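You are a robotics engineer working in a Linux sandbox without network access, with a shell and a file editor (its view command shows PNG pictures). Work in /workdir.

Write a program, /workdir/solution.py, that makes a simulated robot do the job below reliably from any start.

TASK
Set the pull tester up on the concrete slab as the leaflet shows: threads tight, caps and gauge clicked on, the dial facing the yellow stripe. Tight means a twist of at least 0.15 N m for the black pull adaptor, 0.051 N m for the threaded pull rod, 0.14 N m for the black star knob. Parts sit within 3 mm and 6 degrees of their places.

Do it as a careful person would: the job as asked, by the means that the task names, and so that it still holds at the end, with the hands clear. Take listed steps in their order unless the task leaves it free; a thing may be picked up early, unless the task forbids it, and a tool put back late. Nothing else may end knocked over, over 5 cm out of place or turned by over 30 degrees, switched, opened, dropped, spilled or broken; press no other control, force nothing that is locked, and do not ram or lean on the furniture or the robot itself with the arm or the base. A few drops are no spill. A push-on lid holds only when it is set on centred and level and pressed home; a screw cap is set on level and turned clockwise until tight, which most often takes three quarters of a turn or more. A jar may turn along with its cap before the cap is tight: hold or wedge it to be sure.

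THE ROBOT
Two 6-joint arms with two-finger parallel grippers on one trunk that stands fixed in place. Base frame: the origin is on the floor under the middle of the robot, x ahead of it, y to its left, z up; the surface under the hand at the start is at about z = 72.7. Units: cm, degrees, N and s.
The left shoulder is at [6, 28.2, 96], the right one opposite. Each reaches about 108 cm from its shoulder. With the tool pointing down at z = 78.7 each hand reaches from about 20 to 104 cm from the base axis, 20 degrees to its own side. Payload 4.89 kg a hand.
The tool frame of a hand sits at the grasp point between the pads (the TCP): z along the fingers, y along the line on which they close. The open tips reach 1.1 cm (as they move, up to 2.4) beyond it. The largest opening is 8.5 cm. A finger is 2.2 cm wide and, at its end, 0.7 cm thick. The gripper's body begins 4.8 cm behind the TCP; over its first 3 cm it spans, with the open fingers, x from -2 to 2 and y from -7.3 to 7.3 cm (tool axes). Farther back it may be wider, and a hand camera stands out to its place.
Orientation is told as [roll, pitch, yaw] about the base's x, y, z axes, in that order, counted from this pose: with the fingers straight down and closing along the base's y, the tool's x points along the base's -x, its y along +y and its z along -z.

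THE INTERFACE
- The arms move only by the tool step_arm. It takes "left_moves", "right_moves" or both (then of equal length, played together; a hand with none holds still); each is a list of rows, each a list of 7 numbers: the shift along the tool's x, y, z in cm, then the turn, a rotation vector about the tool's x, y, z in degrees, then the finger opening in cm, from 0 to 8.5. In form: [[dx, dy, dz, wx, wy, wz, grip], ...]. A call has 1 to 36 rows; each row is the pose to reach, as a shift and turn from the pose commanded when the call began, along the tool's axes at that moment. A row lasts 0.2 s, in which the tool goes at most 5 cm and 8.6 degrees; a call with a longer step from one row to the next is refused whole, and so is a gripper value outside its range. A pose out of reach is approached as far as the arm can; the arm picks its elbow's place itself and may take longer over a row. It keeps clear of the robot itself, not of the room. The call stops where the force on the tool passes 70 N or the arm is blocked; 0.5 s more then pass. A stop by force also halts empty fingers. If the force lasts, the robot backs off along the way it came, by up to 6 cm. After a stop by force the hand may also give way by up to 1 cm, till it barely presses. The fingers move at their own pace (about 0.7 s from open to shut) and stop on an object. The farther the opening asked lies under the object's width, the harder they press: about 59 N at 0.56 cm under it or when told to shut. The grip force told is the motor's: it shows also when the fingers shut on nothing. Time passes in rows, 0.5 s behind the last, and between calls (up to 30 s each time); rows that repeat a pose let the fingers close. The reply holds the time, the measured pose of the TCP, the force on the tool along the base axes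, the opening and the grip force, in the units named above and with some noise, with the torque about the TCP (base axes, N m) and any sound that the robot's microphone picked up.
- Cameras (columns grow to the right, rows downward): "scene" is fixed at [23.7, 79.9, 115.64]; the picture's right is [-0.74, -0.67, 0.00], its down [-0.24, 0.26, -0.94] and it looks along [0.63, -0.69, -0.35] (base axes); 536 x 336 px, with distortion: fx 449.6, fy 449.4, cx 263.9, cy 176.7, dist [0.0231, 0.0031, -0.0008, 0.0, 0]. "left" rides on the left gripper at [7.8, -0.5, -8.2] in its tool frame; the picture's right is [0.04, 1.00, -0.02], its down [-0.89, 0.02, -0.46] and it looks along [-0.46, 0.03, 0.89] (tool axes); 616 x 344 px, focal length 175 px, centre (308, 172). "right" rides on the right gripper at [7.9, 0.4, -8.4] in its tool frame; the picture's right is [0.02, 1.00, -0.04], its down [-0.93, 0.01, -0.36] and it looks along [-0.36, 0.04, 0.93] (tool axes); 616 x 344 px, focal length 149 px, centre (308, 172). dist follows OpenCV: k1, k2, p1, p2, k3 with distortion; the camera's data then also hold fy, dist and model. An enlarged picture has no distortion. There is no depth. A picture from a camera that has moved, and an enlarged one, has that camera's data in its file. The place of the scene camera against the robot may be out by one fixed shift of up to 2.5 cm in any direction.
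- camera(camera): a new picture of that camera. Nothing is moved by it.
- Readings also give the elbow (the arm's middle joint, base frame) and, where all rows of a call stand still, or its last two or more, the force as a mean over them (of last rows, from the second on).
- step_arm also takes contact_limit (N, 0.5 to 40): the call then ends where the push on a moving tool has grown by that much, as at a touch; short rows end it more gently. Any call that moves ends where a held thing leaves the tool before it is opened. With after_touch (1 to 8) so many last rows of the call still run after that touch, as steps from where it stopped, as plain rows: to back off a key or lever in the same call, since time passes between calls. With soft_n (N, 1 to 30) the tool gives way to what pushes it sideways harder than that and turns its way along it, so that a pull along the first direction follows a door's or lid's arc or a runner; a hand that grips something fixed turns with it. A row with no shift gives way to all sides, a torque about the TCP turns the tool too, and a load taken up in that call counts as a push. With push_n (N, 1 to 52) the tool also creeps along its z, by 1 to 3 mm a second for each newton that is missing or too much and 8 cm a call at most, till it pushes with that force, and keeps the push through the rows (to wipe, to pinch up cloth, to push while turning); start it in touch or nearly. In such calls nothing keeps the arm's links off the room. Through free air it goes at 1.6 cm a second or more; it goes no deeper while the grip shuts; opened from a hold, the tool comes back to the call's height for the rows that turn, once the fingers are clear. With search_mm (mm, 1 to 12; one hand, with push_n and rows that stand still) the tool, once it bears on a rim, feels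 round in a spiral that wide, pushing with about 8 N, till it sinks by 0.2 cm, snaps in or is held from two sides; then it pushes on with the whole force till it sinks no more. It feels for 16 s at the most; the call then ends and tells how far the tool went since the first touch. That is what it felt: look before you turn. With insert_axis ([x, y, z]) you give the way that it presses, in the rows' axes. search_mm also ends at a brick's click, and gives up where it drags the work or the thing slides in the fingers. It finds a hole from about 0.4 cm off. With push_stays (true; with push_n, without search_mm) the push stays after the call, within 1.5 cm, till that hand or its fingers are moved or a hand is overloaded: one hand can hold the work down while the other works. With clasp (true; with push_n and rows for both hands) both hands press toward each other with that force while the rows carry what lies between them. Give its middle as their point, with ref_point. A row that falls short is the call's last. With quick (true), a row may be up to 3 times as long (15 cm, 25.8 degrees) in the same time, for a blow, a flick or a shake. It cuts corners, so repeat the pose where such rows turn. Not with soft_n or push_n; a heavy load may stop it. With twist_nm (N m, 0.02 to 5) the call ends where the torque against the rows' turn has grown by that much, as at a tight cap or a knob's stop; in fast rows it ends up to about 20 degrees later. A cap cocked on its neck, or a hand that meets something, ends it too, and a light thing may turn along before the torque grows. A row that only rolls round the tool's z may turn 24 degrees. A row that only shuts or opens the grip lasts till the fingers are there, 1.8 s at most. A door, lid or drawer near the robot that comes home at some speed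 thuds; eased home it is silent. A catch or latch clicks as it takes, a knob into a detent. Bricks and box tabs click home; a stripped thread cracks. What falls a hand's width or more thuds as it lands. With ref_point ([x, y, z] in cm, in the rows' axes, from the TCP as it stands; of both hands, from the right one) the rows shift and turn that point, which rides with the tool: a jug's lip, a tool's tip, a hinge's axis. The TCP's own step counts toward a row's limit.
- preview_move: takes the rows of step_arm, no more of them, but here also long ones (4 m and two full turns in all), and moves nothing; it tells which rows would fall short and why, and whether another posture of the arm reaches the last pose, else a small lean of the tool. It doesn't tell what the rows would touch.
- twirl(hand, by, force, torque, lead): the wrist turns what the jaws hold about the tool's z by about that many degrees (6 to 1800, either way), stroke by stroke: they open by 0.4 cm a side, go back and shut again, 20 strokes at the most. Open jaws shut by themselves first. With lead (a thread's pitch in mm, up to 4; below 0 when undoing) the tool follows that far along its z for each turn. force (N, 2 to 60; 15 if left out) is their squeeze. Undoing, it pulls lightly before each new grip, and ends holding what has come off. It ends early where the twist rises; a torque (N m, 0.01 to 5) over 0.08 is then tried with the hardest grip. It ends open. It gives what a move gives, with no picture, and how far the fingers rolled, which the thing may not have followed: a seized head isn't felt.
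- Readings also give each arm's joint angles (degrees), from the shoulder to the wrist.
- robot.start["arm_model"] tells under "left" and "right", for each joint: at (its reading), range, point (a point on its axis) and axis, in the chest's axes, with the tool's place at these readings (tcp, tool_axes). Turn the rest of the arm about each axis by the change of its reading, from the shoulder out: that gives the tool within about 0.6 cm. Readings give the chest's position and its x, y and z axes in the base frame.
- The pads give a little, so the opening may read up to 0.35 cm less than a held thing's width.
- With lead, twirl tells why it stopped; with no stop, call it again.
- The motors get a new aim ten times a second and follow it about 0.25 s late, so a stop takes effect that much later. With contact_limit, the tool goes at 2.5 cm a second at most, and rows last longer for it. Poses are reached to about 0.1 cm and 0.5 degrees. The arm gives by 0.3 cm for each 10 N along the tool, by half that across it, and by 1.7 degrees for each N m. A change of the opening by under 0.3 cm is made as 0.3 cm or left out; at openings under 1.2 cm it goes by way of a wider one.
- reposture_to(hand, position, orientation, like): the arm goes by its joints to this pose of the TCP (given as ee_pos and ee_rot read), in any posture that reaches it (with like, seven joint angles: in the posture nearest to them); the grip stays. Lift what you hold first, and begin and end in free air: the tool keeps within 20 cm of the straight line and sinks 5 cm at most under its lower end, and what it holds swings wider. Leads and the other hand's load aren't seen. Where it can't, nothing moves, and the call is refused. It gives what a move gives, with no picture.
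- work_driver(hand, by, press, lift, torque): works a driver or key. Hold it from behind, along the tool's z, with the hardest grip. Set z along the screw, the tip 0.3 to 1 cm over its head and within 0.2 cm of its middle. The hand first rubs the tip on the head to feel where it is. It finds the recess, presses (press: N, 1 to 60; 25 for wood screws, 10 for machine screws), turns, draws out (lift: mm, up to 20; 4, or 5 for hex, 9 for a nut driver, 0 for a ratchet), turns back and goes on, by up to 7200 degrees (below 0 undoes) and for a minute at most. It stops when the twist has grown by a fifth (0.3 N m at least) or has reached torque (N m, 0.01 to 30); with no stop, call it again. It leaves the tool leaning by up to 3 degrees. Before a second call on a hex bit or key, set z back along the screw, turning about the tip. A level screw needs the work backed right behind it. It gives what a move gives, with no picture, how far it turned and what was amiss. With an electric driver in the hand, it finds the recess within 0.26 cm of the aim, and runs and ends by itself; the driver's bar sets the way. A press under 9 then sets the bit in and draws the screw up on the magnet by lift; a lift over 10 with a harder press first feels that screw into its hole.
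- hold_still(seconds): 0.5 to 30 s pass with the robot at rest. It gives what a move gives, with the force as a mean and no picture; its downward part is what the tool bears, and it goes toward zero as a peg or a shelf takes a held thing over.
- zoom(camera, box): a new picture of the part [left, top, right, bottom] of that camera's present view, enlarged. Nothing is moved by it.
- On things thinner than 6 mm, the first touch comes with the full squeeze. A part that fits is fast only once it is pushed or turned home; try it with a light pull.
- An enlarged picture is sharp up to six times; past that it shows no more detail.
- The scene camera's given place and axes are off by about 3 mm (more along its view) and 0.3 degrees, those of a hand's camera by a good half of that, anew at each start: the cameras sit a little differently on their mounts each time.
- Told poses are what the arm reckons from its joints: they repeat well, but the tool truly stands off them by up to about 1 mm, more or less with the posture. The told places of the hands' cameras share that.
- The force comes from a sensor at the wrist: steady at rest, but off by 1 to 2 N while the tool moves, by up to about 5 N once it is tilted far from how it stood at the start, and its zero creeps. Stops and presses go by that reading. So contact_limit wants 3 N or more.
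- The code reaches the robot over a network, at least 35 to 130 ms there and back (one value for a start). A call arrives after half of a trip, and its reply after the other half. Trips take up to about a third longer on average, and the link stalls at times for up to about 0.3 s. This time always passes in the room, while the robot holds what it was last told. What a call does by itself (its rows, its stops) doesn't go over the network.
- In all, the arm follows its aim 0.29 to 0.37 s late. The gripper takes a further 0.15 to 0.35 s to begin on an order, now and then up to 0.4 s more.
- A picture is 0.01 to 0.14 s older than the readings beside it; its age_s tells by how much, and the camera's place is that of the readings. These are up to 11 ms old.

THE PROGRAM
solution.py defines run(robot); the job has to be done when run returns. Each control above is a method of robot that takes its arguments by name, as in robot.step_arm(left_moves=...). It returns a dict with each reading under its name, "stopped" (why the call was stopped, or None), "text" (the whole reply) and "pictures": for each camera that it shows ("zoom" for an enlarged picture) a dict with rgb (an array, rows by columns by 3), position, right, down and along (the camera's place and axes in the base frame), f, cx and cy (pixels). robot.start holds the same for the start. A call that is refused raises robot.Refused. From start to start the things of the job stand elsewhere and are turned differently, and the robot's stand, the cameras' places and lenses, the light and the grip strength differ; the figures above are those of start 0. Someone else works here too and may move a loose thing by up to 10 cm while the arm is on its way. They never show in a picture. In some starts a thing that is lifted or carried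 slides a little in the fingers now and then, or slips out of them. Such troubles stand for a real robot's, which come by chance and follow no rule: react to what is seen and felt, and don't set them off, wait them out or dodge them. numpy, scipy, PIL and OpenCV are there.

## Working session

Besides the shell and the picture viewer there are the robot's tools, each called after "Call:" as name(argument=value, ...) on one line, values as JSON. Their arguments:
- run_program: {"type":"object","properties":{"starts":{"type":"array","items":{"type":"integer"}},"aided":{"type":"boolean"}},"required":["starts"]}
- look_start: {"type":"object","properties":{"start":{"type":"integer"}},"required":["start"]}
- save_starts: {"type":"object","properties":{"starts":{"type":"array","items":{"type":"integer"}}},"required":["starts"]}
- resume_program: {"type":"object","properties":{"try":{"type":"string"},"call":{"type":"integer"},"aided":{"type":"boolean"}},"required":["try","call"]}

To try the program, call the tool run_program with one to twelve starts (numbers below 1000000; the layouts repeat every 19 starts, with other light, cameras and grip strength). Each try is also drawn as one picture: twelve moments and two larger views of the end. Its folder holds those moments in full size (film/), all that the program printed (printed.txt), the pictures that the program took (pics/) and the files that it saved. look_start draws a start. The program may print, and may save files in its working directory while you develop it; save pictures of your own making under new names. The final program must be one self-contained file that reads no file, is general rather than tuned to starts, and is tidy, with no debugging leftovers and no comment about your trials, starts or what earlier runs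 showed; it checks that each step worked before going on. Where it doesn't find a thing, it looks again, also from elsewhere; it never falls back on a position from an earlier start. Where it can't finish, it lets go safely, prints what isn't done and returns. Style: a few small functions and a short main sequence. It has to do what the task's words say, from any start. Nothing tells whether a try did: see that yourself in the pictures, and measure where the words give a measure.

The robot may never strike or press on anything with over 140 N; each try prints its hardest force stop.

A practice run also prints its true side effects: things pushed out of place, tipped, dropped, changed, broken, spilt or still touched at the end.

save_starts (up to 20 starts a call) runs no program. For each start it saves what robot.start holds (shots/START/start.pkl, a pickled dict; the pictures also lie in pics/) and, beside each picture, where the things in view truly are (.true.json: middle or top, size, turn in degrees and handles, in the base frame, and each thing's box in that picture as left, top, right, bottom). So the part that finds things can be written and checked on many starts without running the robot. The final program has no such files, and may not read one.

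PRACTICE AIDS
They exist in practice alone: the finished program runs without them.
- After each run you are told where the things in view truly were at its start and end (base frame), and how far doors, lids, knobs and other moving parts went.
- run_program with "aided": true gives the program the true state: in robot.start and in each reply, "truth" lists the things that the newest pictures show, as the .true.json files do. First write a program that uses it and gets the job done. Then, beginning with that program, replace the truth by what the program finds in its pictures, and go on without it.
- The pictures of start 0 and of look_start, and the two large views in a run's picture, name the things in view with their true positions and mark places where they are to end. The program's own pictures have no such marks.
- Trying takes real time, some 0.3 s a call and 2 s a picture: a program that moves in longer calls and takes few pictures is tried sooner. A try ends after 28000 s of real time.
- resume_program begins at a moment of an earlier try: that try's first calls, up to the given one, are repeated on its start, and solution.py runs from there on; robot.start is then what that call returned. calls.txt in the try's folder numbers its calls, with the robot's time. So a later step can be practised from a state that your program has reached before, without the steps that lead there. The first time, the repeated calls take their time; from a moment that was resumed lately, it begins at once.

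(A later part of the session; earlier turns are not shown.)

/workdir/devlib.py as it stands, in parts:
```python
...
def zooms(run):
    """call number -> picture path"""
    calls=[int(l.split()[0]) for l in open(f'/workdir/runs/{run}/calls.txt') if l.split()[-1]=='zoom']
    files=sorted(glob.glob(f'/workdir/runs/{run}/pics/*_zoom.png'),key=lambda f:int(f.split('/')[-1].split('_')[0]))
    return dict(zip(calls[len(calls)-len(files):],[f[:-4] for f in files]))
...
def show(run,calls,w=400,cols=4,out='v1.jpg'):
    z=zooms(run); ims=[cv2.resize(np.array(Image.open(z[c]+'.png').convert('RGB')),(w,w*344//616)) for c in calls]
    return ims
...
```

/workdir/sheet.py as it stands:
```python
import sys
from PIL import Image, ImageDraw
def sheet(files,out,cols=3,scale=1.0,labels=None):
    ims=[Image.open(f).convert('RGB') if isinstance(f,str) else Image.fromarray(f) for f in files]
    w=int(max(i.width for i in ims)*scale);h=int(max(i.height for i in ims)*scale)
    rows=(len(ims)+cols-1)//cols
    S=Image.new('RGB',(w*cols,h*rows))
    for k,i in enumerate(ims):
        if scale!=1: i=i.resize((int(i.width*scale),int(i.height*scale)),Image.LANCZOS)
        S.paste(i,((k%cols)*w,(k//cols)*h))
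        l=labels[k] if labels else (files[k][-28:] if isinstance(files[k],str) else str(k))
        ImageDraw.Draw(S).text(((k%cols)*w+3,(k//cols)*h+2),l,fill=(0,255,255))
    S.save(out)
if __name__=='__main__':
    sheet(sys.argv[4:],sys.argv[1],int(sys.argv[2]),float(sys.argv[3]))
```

Call:
run_program(starts=[75,76,77,78,79,80,81,82,83,84])

```text
start 75: the program ran to its end; ended at 1429 s after 652 calls; force stops 0; side effects: none; picture: runs/033_start75/film.png
truly, at the start (base frame, cm): tester foot plate middle [36.3, 29.2, 74.6], turned 85.0 degrees; red tester bridge middle [52.8, 32.9, 75.0], turned -67.0 degrees; blue load cell middle [63.8, 30.8, 75.3], turned 51.0 degrees; tester leg middle [56.5, -16.3, 79.8], turned -87.0 degrees; bearing washer middle [49.5, -23.2, 75.8], turned 74.0 degrees; tester leg middle [56.8, -21.4, 79.8], turned 14.0 degrees; bearing washer middle [49.8, -29.2, 75.8], turned -76.0 degrees; brass ball cage middle [49.1, -17.2, 75.9], turned -80.0 degrees; black pull adaptor middle [32.5, 6.9, 75.5], turned -172.0 degrees; threaded pull rod middle [57.1, -26.5, 81.1], turned 107.0 degrees; black star knob middle [67.3, -17.6, 75.5], turned -92.0 degrees; load gauge middle [62.3, -29.5, 75.2], turned 90.0 degrees; black leg cap middle [38.5, -5.2, 74.8], turned 26.0 degrees; black leg cap middle [41.9, 3.8, 74.8], turned -8.0 degrees; tester parts board middle [49.1, -25.1, 75.2], turned -87.0 degrees; concrete test slab middle [60.2, 5.1, 77.5], turned -49.0 degrees
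truly, at the end (base frame, cm): tester foot plate middle [60.2, 5.2, 80.1], turned -49.0 degrees; red tester bridge middle [60.2, 5.1, 87.0], turned -50.0 degrees; blue load cell middle [58.3, 3.6, 88.8], turned -50.0 degrees; tester leg middle [56.2, 9.9, 84.0], turned -69.0 degrees; bearing washer middle [60.2, 5.1, 90.3], turned 91.0 degrees; tester leg middle [64.3, 0.4, 84.0], turned -3.0 degrees; bearing washer middle [60.1, 5.1, 91.3], turned -50.0 degrees; brass ball cage middle [60.1, 5.2, 90.8], turned -80.0 degrees; black pull adaptor middle [60.2, 5.1, 81.1], turned 137.0 degrees; threaded pull rod middle [60.2, 5.1, 87.2], turned -81.0 degrees; black star knob middle [60.2, 5.1, 93.1], turned -83.0 degrees; load gauge middle [55.8, 1.4, 92.4], turned -49.0 degrees; black leg cap middle [56.2, 9.9, 88.3], turned 48.0 degrees; black leg cap middle [64.3, 0.4, 88.3], turned -12.0 degrees; tester parts board middle [49.1, -25.1, 75.3], turned -87.0 degrees
The pull tester is set up.

start 76: the program ran to its end; ended at 2136 s after 968 calls; force stops 0; side effects: none; picture: runs/033_start76/film.png
truly, at the start (base frame, cm): tester foot plate middle [68.5, 33.5, 73.3], turned 132.0 degrees; red tester bridge middle [84.7, 42.2, 73.8], turned 170.0 degrees; blue load cell middle [88.2, 28.5, 74.1], turned 166.0 degrees; tester leg middle [92.0, -13.8, 79.1], turned 112.0 degrees; bearing washer middle [83.6, -20.7, 74.7], turned -93.0 degrees; tester leg middle [91.9, -19.4, 79.1], turned 110.0 degrees; bearing washer middle [83.4, -27.4, 74.7], turned 95.0 degrees; brass ball cage middle [83.8, -14.0, 74.7], turned -89.0 degrees; threaded pull rod middle [91.7, -25.1, 80.6], turned 53.0 degrees; black star knob middle [71.4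, -33.2, 75.3], turned -92.0 degrees; load gauge middle [105.1, -11.6, 73.8], turned 20.0 degrees; black leg cap middle [65.3, -9.6, 73.6], turned 97.0 degrees; black leg cap middle [105.5, 6.6, 73.6], turned -83.0 degrees; concrete test slab middle [85.1, 8.4, 76.6], turned -84.0 degrees; tester parts board middle [83.0, -22.7, 74.1], turned -92.0 degrees
truly, at the end (base frame, cm): tester foot plate middle [84.9, 8.5, 79.5], turned 96.0 degrees; red tester bridge middle [84.9, 8.5, 87.1], turned 96.0 degrees; blue load cell middle [82.2, 8.2, 89.1], turned -85.0 degrees; tester leg middle [84.3, 15.4, 83.8], turned 151.0 degrees; bearing washer middle [84.9, 8.5, 90.8], turned -79.0 degrees; tester leg middle [85.6, 1.6, 83.8], turned 141.0 degrees; bearing washer middle [84.9, 8.5, 91.9], turned 123.0 degrees; brass ball cage middle [85.0, 8.5, 91.3], turned -86.0 degrees; black pull adaptor middle [84.9, 8.5, 80.5], turned -108.0 degrees; threaded pull rod middle [84.9, 8.5, 87.3], turned 165.0 degrees; black star knob middle [84.9, 8.5, 93.8], turned 37.0 degrees; load gauge middle [78.5, 7.9, 93.0], turned -83.0 degrees; black leg cap middle [84.3, 15.4, 88.5], turned 80.0 degrees; black leg cap middle [85.6, 1.6, 88.5], turned 49.0 degrees
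The adaptor: something is in the fingers' way.
The load cell: it slipped out of the fingers.
The load cell: it slipped out of the fingers.
The star knob: it slipped out of the fingers.
The pull tester is set up.

start 77: the program ran to its end; ended at 1364 s after 645 calls; force stops 0; side effects: none; picture: runs/033_start77/film.png
truly, at the start (base frame, cm): tester foot plate middle [40.7, 12.5, 73.2], turned -99.0 degrees; red tester bridge middle [52.5, 25.9, 73.7], turned -101.0 degrees; blue load cell middle [61.8, 11.7, 74.0], turned -161.0 degrees; tester leg middle [59.9, -27.7, 78.7], turned 24.0 degrees; bearing washer middle [52.6, -30.0, 74.5], turned -76.0 degrees; tester leg middle [61.2, -32.8, 78.7], turned -52.0 degrees; bearing washer middle [54.1, -36.0, 74.5], turned 94.0 degrees; brass ball cage middle [55.7, -42.0, 74.6], turned -60.0 degrees; black pull adaptor middle [79.3, -12.2, 74.2], turned 80.0 degrees; threaded pull rod middle [62.5, -37.9, 80.0], turned -76.0 degrees; black star knob middle [38.7, -46.0, 74.2], turned 154.0 degrees; load gauge middle [46.7, -34.7, 74.6], turned 97.0 degrees; black leg cap middle [42.3, -7.6, 73.5], turned 17.0 degrees; black leg cap middle [75.8, -27.7, 73.5], turned 135.0 degrees; concrete test slab middle [57.7, -8.4, 76.3], turned -61.0 degrees; tester parts board middle [54.1, -38.0, 73.9], turned -76.0 degrees
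truly, at the end (base frame, cm): tester foot plate middle [57.7, -8.4, 78.9], turned -62.0 degrees; red tester bridge middle [57.7, -8.5, 86.1], turned 117.0 degrees; blue load cell middle [55.6, -9.6, 87.9], turned -62.0 degrees; tester leg middle [54.7, -2.7, 83.0], turned 33.0 degrees; bearing washer middle [57.7, -8.5, 89.5], turned -63.0 degrees; tester leg middle [60.7, -14.2, 83.0], turned -62.0 degrees; bearing washer middle [57.7, -8.4, 90.5], turned 117.0 degrees; brass ball cage middle [57.7, -8.4, 90.0], turned -26.0 degrees; black pull adaptor middle [57.7, -8.5, 79.9], turned -78.0 degrees; threaded pull rod middle [57.7, -8.5, 86.2], turned -139.0 degrees; black star knob middle [57.7, -8.5, 92.3], turned -22.0 degrees; load gauge middle [52.5, -11.2, 91.6], turned -63.0 degrees; black leg cap middle [60.7, -14.2, 87.4], turned -28.0 degrees; black leg cap middle [54.7, -2.7, 87.4], turned 119.0 degrees; tester parts board middle [54.1, -38.0, 73.9], turned -76.0 degrees
The pull tester is set up.

start 78: the program ran to its end; ended at 1719 s after 816 calls; force stops 0; side effects: none; picture: runs/033_start78/film.png
truly, at the start (base frame, cm): tester foot plate middle [52.1, 45.7, 73.6], turned -109.0 degrees; red tester bridge middle [67.7, 37.9, 74.1], turned 71.0 degrees; blue load cell middle [77.0, 28.5, 74.5], turned 50.0 degrees; tester leg middle [74.5, -11.7, 79.8], turned 67.0 degrees; bearing washer middle [65.7, -19.0, 75.1], turned 104.0 degrees; tester leg middle [74.3, -17.6, 79.8], turned 172.0 degrees; bearing washer middle [65.5, -26.0, 75.1], turned 89.0 degrees; brass ball cage middle [65.9, -12.0, 75.1], turned -108.0 degrees; black pull adaptor middle [85.4, 18.5, 74.7], turned 22.0 degrees; threaded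 pull rod middle [74.2, -23.5, 81.3], turned 48.0 degrees; black star knob middle [54.3, -40.2, 74.7], turned -145.0 degrees; load gauge middle [69.9, -40.1, 74.2], turned -61.0 degrees; black leg cap middle [47.6, -24.5, 73.9], turned 123.0 degrees; black leg cap middle [57.2, -16.5, 74.9], turned -173.0 degrees; tester parts board middle [65.1, -21.1, 74.4], turned -92.0 degrees; concrete test slab middle [67.4, 10.8, 77.1], turned -65.0 degrees
truly, at the end (base frame, cm): tester foot plate middle [67.4, 10.7, 80.1], turned 115.0 degrees; red tester bridge middle [67.4, 10.8, 88.1], turned -65.0 degrees; blue load cell middle [64.8, 9.6, 90.2], turned -65.0 degrees; tester leg middle [64.3, 17.4, 84.6], turned 85.0 degrees; bearing washer middle [67.4, 10.8, 93.2], turned 122.0 degrees; tester leg middle [70.5, 4.1, 84.6], turned -132.0 degrees; bearing washer middle [67.4, 10.8, 92.0], turned 108.0 degrees; brass ball cage middle [67.4, 10.7, 92.6], turned -96.0 degrees; black pull adaptor middle [67.4, 10.8, 81.2], turned -151.0 degrees; threaded pull rod middle [67.4, 10.8, 88.3], turned 79.0 degrees; black star knob middle [67.4, 10.8, 95.1], turned 157.0 degrees; load gauge middle [61.3, 8.0, 94.4], turned -65.0 degrees; black leg cap middle [64.3, 17.4, 89.6], turned -163.0 degrees; black leg cap middle [70.5, 4.1, 89.6], turned -153.0 degrees
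The foot plate: it slipped out of the fingers.
The adaptor: it doesn't lie as it did.
The leg: it slipped out of the fingers.
The pull tester is set up.

start 79: the program ran to its end; ended at 1554 s after 681 calls; force stops 0; side effects: none; picture: runs/033_start79/film.png
truly, at the start (base frame, cm): tester foot plate middle [45.8, 26.5, 73.1], turned -93.0 degrees; red tester bridge middle [61.8, 41.0, 73.5], turned 144.0 degrees; blue load cell middle [64.0, 30.7, 73.9], turned -127.0 degrees; tester leg middle [67.3, -18.9, 78.4], turned -106.0 degrees; bearing washer middle [60.0, -17.2, 74.4], turned 69.0 degrees; tester leg middle [65.9, -23.8, 78.4], turned -106.0 degrees; bearing washer middle [56.6, -28.9, 74.4], turned -106.0 degrees; brass ball cage middle [58.3, -23.1, 74.4], turned 64.0 degrees; black pull adaptor middle [77.0, 0.7, 74.0], turned 160.0 degrees; threaded pull rod middle [64.5, -28.8, 79.7], turned -129.0 degrees; black star knob middle [45.3, -22.3, 74.0], turned -47.0 degrees; load gauge middle [79.1, -16.0, 73.6], turned -46.0 degrees; black leg cap middle [48.9, 0.5, 73.3], turned 85.0 degrees; black leg cap middle [40.7, -2.2, 73.3], turned 15.0 degrees; concrete test slab middle [59.4, 8.1, 76.1], turned -55.0 degrees; tester parts board middle [57.3, -24.8, 73.8], turned -106.0 degrees
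truly, at the end (base frame, cm): tester foot plate middle [59.4, 8.1, 78.7], turned -55.0 degrees; red tester bridge middle [59.4, 8.1, 85.7], turned 125.0 degrees; blue load cell middle [57.4, 6.7, 87.5], turned -55.0 degrees; tester leg middle [55.8, 13.3, 82.7], turned -62.0 degrees; bearing washer middle [59.4, 8.2, 89.1], turned 87.0 degrees; tester leg middle [63.1, 2.9, 82.7], turned -125.0 degrees; bearing washer middle [59.4, 8.2, 90.1], turned -69.0 degrees; brass ball cage middle [59.4, 8.2, 89.6], turned 111.0 degrees; black pull adaptor middle [59.4, 8.2, 79.7], turned -66.0 degrees; threaded pull rod middle [59.4, 8.2, 85.9], turned 173.0 degrees; black star knob middle [59.4, 8.2, 91.8], turned 125.0 degrees; load gauge middle [54.6, 4.8, 91.1], turned -55.0 degrees; black leg cap middle [63.1, 2.9, 87.0], turned 41.0 degrees; black leg cap middle [55.8, 13.3, 87.0], turned 43.0 degrees; tester parts board middle [57.3, -24.8, 73.8], turned -106.0 degrees
The pull tester is set up.

start 80: the program ran to its end; ended at 1575 s after 766 calls; force stops 0; side effects: none; picture: runs/033_start80/film.png
truly, at the start (base frame, cm): tester foot plate middle [48.3, 31.7, 74.0], turned -85.0 degrees; red tester bridge middle [69.1, 31.6, 74.5], turned 129.0 degrees; blue load cell middle [80.9, 28.1, 74.8], turned 179.0 degrees; tester leg middle [69.7, -16.4, 80.0], turned -11.0 degrees; bearing washer middle [63.6, -25.8, 75.4], turned 103.0 degrees; tester leg middle [71.3, -21.9, 80.0], turned 117.0 degrees; bearing washer middle [65.5, -32.3, 75.4], turned -71.0 degrees; brass ball cage middle [61.8, -19.2, 75.5], turned 103.0 degrees; black pull adaptor middle [48.2, 4.1, 75.1], turned -133.0 degrees; threaded pull rod middle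 [72.9, -27.5, 81.4], turned -65.0 degrees; black star knob middle [50.0, -14.5, 75.1], turned -76.0 degrees; load gauge middle [97.4, -12.8, 74.5], turned -104.0 degrees; black leg cap middle [96.2, -18.7, 74.3], turned 173.0 degrees; black leg cap middle [51.6, -7.4, 74.3], turned 48.0 degrees; concrete test slab middle [65.0, 5.7, 77.4], turned -80.0 degrees; tester parts board middle [63.7, -27.9, 74.8], turned -74.0 degrees
truly, at the end (base frame, cm): tester foot plate middle [64.3, 5.9, 80.3], turned -80.0 degrees; red tester bridge middle [64.3, 6.0, 88.1], turned 100.0 degrees; blue load cell middle [61.7, 5.4, 90.1], turned -80.0 degrees; tester leg middle [63.1, 12.9, 84.7], turned -10.0 degrees; bearing washer middle [64.3, 5.9, 91.9], turned 130.0 degrees; tester leg middle [65.6, -1.1, 84.7], turned 164.0 degrees; bearing washer middle [64.3, 5.9, 93.0], turned -50.0 degrees; brass ball cage middle [64.3, 5.9, 92.4], turned 130.0 degrees; black pull adaptor middle [64.3, 5.9, 81.4], turned -62.0 degrees; threaded pull rod middle [64.3, 5.9, 88.3], turned -117.0 degrees; black star knob middle [64.3, 5.9, 95.0], turned 30.0 degrees; load gauge middle [58.0, 4.8, 94.2], turned -79.0 degrees; black leg cap middle [65.6, -1.1, 89.6], turned 172.0 degrees; black leg cap middle [63.1, 12.9, 89.6], turned 64.0 degrees
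The foot plate: it doesn't lie as it did.
The pull rod: it slipped out of the fingers.
The load cell: the slab isn't where it was.
The pull tester is set up.

start 81: the program ran to its end; ended at 1546 s after 722 calls; force stops 0; side effects: none; picture: runs/033_start81/film.png
truly, at the start (base frame, cm): tester foot plate middle [53.4, 34.7, 73.7], turned -116.0 degrees; red tester bridge middle [64.4, 36.8, 74.1], turned -90.0 degrees; blue load cell middle [76.9, 25.0, 74.4], turned -55.0 degrees; tester leg middle [77.2, -11.8, 79.0], turned 77.0 degrees; bearing washer middle [70.2, -18.8, 75.0], turned -76.0 degrees; tester leg middle [77.9, -22.1, 79.0], turned -3.0 degrees; bearing washer middle [70.6, -24.7, 75.0], turned 116.0 degrees; brass ball cage middle [69.8, -12.8, 75.0], turned 76.0 degrees; black pull adaptor middle [88.0, -32.1, 74.6], turned -24.0 degrees; threaded pull rod middle [77.6, -16.9, 80.3], turned -54.0 degrees; black star knob middle [61.1, -37.7, 74.6], turned -80.0 degrees; load gauge middle [71.8, -36.7, 74.2], turned 50.0 degrees; black leg cap middle [82.9, -12.1, 73.9], turned 141.0 degrees; black leg cap middle [55.9, 6.8, 73.9], turned -155.0 degrees; concrete test slab middle [69.2, 9.2, 76.7], turned -112.0 degrees; tester parts board middle [69.9, -20.7, 74.4], turned -86.0 degrees
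truly, at the end (base frame, cm): tester foot plate middle [68.8, 9.7, 79.3], turned -113.0 degrees; red tester bridge middle [68.8, 9.7, 86.2], turned -113.0 degrees; blue load cell middle [66.5, 10.6, 88.0], turned -113.0 degrees; tester leg middle [71.3, 15.5, 83.2], turned 88.0 degrees; bearing washer middle [68.8, 9.7, 89.5], turned -61.0 degrees; tester leg middle [66.4, 3.8, 83.2], turned 14.0 degrees; bearing washer middle [68.7, 9.6, 90.5], turned 131.0 degrees; brass ball cage middle [68.7, 9.6, 90.0], turned 80.0 degrees; black pull adaptor middle [68.8, 9.6, 80.2], turned -173.0 degrees; threaded pull rod middle [68.8, 9.6, 86.4], turned -85.0 degrees; black star knob middle [68.8, 9.6, 92.3], turned 135.0 degrees; load gauge middle [63.4, 11.9, 91.6], turned -113.0 degrees; black leg cap middle [71.3, 15.5, 87.5], turned 167.0 degrees; black leg cap middle [66.4, 3.8, 87.5], turned -110.0 degrees
The foot plate: it doesn't sit in its place.
The pull tester is set up.

start 82: the program ran to its end; ended at 1361 s after 656 calls; force stops 0; side effects: none; picture: runs/033_start82/film.png
truly, at the start (base frame, cm): tester foot plate middle [48.4, 27.9, 74.3], turned 62.0 degrees; red tester bridge middle [61.3, 33.8, 74.8], turned -77.0 degrees; blue load cell middle [77.3, 23.4, 75.2], turned -89.0 degrees; tester leg middle [75.6, -25.8, 80.4], turned 5.0 degrees; bearing washer middle [65.8, -15.5, 75.8], turned 107.0 degrees; tester leg middle [74.9, -19.9, 80.4], turned 92.0 degrees; bearing washer middle [66.6, -22.5, 75.8], turned -100.0 degrees; brass ball cage middle [67.4, -29.4, 75.8], turned 101.0 degrees; black pull adaptor middle [51.9, -38.6, 75.4], turned 19.0 degrees; threaded pull rod middle [74.3, -14.1, 81.9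], turned 100.0 degrees; black star knob middle [57.5, -23.5, 76.4], turned -135.0 degrees; load gauge middle [63.1, -42.8, 74.9], turned -101.0 degrees; black leg cap middle [53.3, -1.6, 74.6], turned -164.0 degrees; black leg cap middle [46.9, -11.3, 74.6], turned -129.0 degrees; pull tester leaflet middle [93.1, 25.8, 86.6], turned -85.0 degrees; tester parts board middle [66.3, -24.7, 75.1], turned -84.0 degrees
truly, at the end (base frame, cm): tester foot plate middle [66.1, 4.4, 80.7], turned -84.0 degrees; red tester bridge middle [66.1, 4.4, 88.7], turned -84.0 degrees; blue load cell middle [63.4, 4.2, 90.8], turned -84.0 degrees; tester leg middle [66.9, -2.8, 85.2], turned 52.0 degrees; bearing washer middle [66.1, 4.5, 93.7], turned 75.0 degrees; tester leg middle [65.4, 11.7, 85.2], turned 98.0 degrees; bearing washer middle [66.1, 4.5, 92.6], turned -84.0 degrees; brass ball cage middle [66.1, 4.5, 93.2], turned 124.0 degrees; black pull adaptor middle [66.1, 4.5, 81.8], turned -108.0 degrees; threaded pull rod middle [66.1, 4.5, 88.9], turned 120.0 degrees; black star knob middle [66.1, 4.5, 95.7], turned 178.0 degrees; load gauge middle [59.6, 3.8, 94.9], turned -84.0 degrees; black leg cap middle [66.9, -2.8, 90.2], turned -123.0 degrees; black leg cap middle [65.4, 11.7, 90.2], turned -99.0 degrees
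The pull tester is set up.

start 83: the program ran to its end; ended at 1705 s after 822 calls; force stops 0; side effects: none; picture: runs/033_start83/film.png
truly, at the start (base frame, cm): tester foot plate middle [43.0, 30.6, 73.1], turned -120.0 degrees; red tester bridge middle [56.0, 37.4, 73.5], turned -107.0 degrees; blue load cell middle [69.9, 30.9, 73.9], turned -114.0 degrees; tester leg middle [69.4, -14.3, 78.8], turned 126.0 degrees; bearing washer middle [61.1, -21.1, 74.4], turned 106.0 degrees; tester leg middle [69.1, -25.4, 78.8], turned 116.0 degrees; bearing washer middle [60.9, -27.7, 74.4], turned 106.0 degrees; brass ball cage middle [61.3, -14.6, 74.5], turned 96.0 degrees; black pull adaptor middle [46.5, 14.2, 74.1], turned 68.0 degrees; threaded pull rod middle [69.2, -19.9, 80.2], turned 48.0 degrees; black star knob middle [57.6, -39.2, 74.1], turned -50.0 degrees; load gauge middle [44.0, -28.1, 73.6], turned -110.0 degrees; black leg cap middle [42.3, -9.6, 73.3], turned 150.0 degrees; black leg cap middle [43.6, -14.9, 73.3], turned 72.0 degrees; concrete test slab middle [63.4, 7.2, 76.3], turned -75.0 degrees; tester parts board middle [60.6, -23.1, 73.8], turned -92.0 degrees
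truly, at the end (base frame, cm): tester foot plate middle [63.5, 7.2, 79.1], turned 104.0 degrees; red tester bridge middle [63.6, 7.3, 86.6], turned 104.0 degrees; blue load cell middle [61.1, 6.6, 88.6], turned -76.0 degrees; tester leg middle [65.3, 0.6, 83.4], turned 174.0 degrees; bearing washer middle [63.6, 7.3, 90.3], turned 128.0 degrees; tester leg middle [61.9, 13.9, 83.4], turned 176.0 degrees; bearing washer middle [63.6, 7.2, 91.4], turned 134.0 degrees; brass ball cage middle [63.6, 7.3, 90.8], turned 103.0 degrees; black pull adaptor middle [63.6, 7.2, 80.2], turned 58.0 degrees; threaded pull rod middle [63.6, 7.2, 86.8], turned 70.0 degrees; black star knob middle [63.6, 7.2, 93.2], turned -108.0 degrees; load gauge middle [57.6, 5.8, 92.5], turned -75.0 degrees; black leg cap middle [61.9, 13.9, 88.1], turned -176.0 degrees; black leg cap middle [65.3, 0.6, 88.1], turned 112.0 degrees; tester parts board middle [60.6, -23.1, 73.8], turned -92.0 degrees
The pull rod: it doesn't go down onto its place.
The star knob: it slipped out of the fingers.
The pull tester is set up.

start 84: the program ran to its end; ended at 1444 s after 651 calls; force stops 0; side effects: none; picture: runs/033_start84/film.png
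truly, at the start (base frame, cm): tester foot plate middle [59.1, 19.7, 73.6], turned 108.0 degrees; red tester bridge middle [75.9, 27.7, 74.1], turned -135.0 degrees; blue load cell middle [91.2, 16.1, 74.4], turned 165.0 degrees; tester leg middle [94.1, -24.1, 79.1], turned 147.0 degrees; bearing washer middle [86.4, -25.2, 74.9], turned -91.0 degrees; tester leg middle [94.5, -29.4, 79.1], turned -126.0 degrees; bearing washer middle [87.4, -37.8, 74.9], turned -75.0 degrees; brass ball cage middle [86.9, -31.5, 75.0], turned -92.0 degrees; black pull adaptor middle [60.8, 7.5, 74.6], turned -85.0 degrees; threaded pull rod middle [95.0, -34.7, 80.5], turned -11.0 degrees; black star knob middle [67.0, -23.9, 74.6], turned 88.0 degrees; load gauge middle [79.0, -45.8, 75.0], turned 165.0 degrees; black leg cap middle [81.7, -37.9, 74.7], turned -72.0 degrees; black leg cap middle [87.9, -12.0, 73.9], turned 22.0 degrees; concrete test slab middle [71.6, 0.0, 76.7], turned -126.0 degrees; tester parts board middle [86.6, -33.5, 74.3], turned -85.0 degrees
truly, at the end (base frame, cm): tester foot plate middle [71.5, 0.1, 79.4], turned -126.0 degrees; red tester bridge middle [71.5, 0.1, 86.7], turned -127.0 degrees; blue load cell middle [69.5, 1.6, 88.5], turned -127.0 degrees; tester leg middle [67.6, -5.2, 83.5], turned 169.0 degrees; bearing washer middle [71.5, 0.1, 90.1], turned -75.0 degrees; tester leg middle [75.4, 5.4, 83.5], turned -81.0 degrees; bearing washer middle [71.4, 0.1, 91.2], turned -53.0 degrees; brass ball cage middle [71.4, 0.1, 90.7], turned -53.0 degrees; black pull adaptor middle [71.5, 0.1, 80.4], turned -137.0 degrees; threaded pull rod middle [71.5, 0.1, 86.9], turned 167.0 degrees; black star knob middle [71.5, 0.1, 93.0], turned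 119.0 degrees; load gauge middle [66.7, 3.7, 92.3], turned -127.0 degrees; black leg cap middle [75.4, 5.4, 88.0], turned -54.0 degrees; black leg cap middle [67.6, -5.2, 88.0], turned 35.0 degrees
The pull tester is set up.
```

```bash
cd /workdir && cmp solution.py runs/033_start84/solution.py && echo "same file" && python3 -c "
from devlib import *
ims=[]
for s in range(75,85):
    run=f'033_start{s}'; im=show(run,[max(zooms(run))],w=250)[0]; cv2.putText(im,str(s),(3,16),0,.6,(255,255,0),2); ims.append(im)
top=np.vstack([np.hstack(ims[:5]),np.hstack(ims[5:])])
f=np.array(Image.open('runs/033_start76/film.png').convert('RGB'))[400:600,:1250]
Image.fromarray(np.vstack([top,f])).save('v1.jpg',quality=88)"
```

```text
same file
```

View /workdir/v1.jpg

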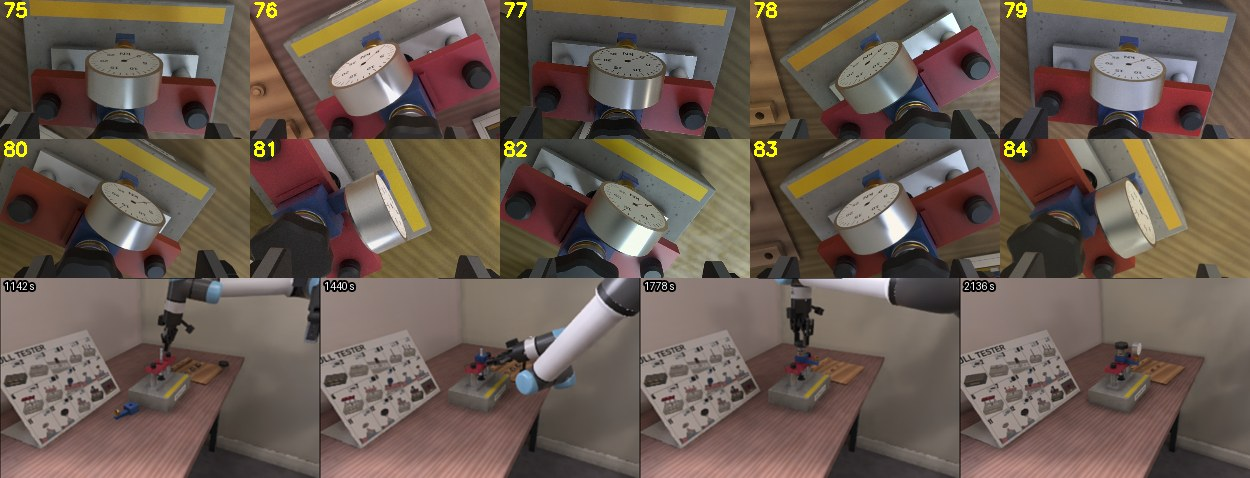

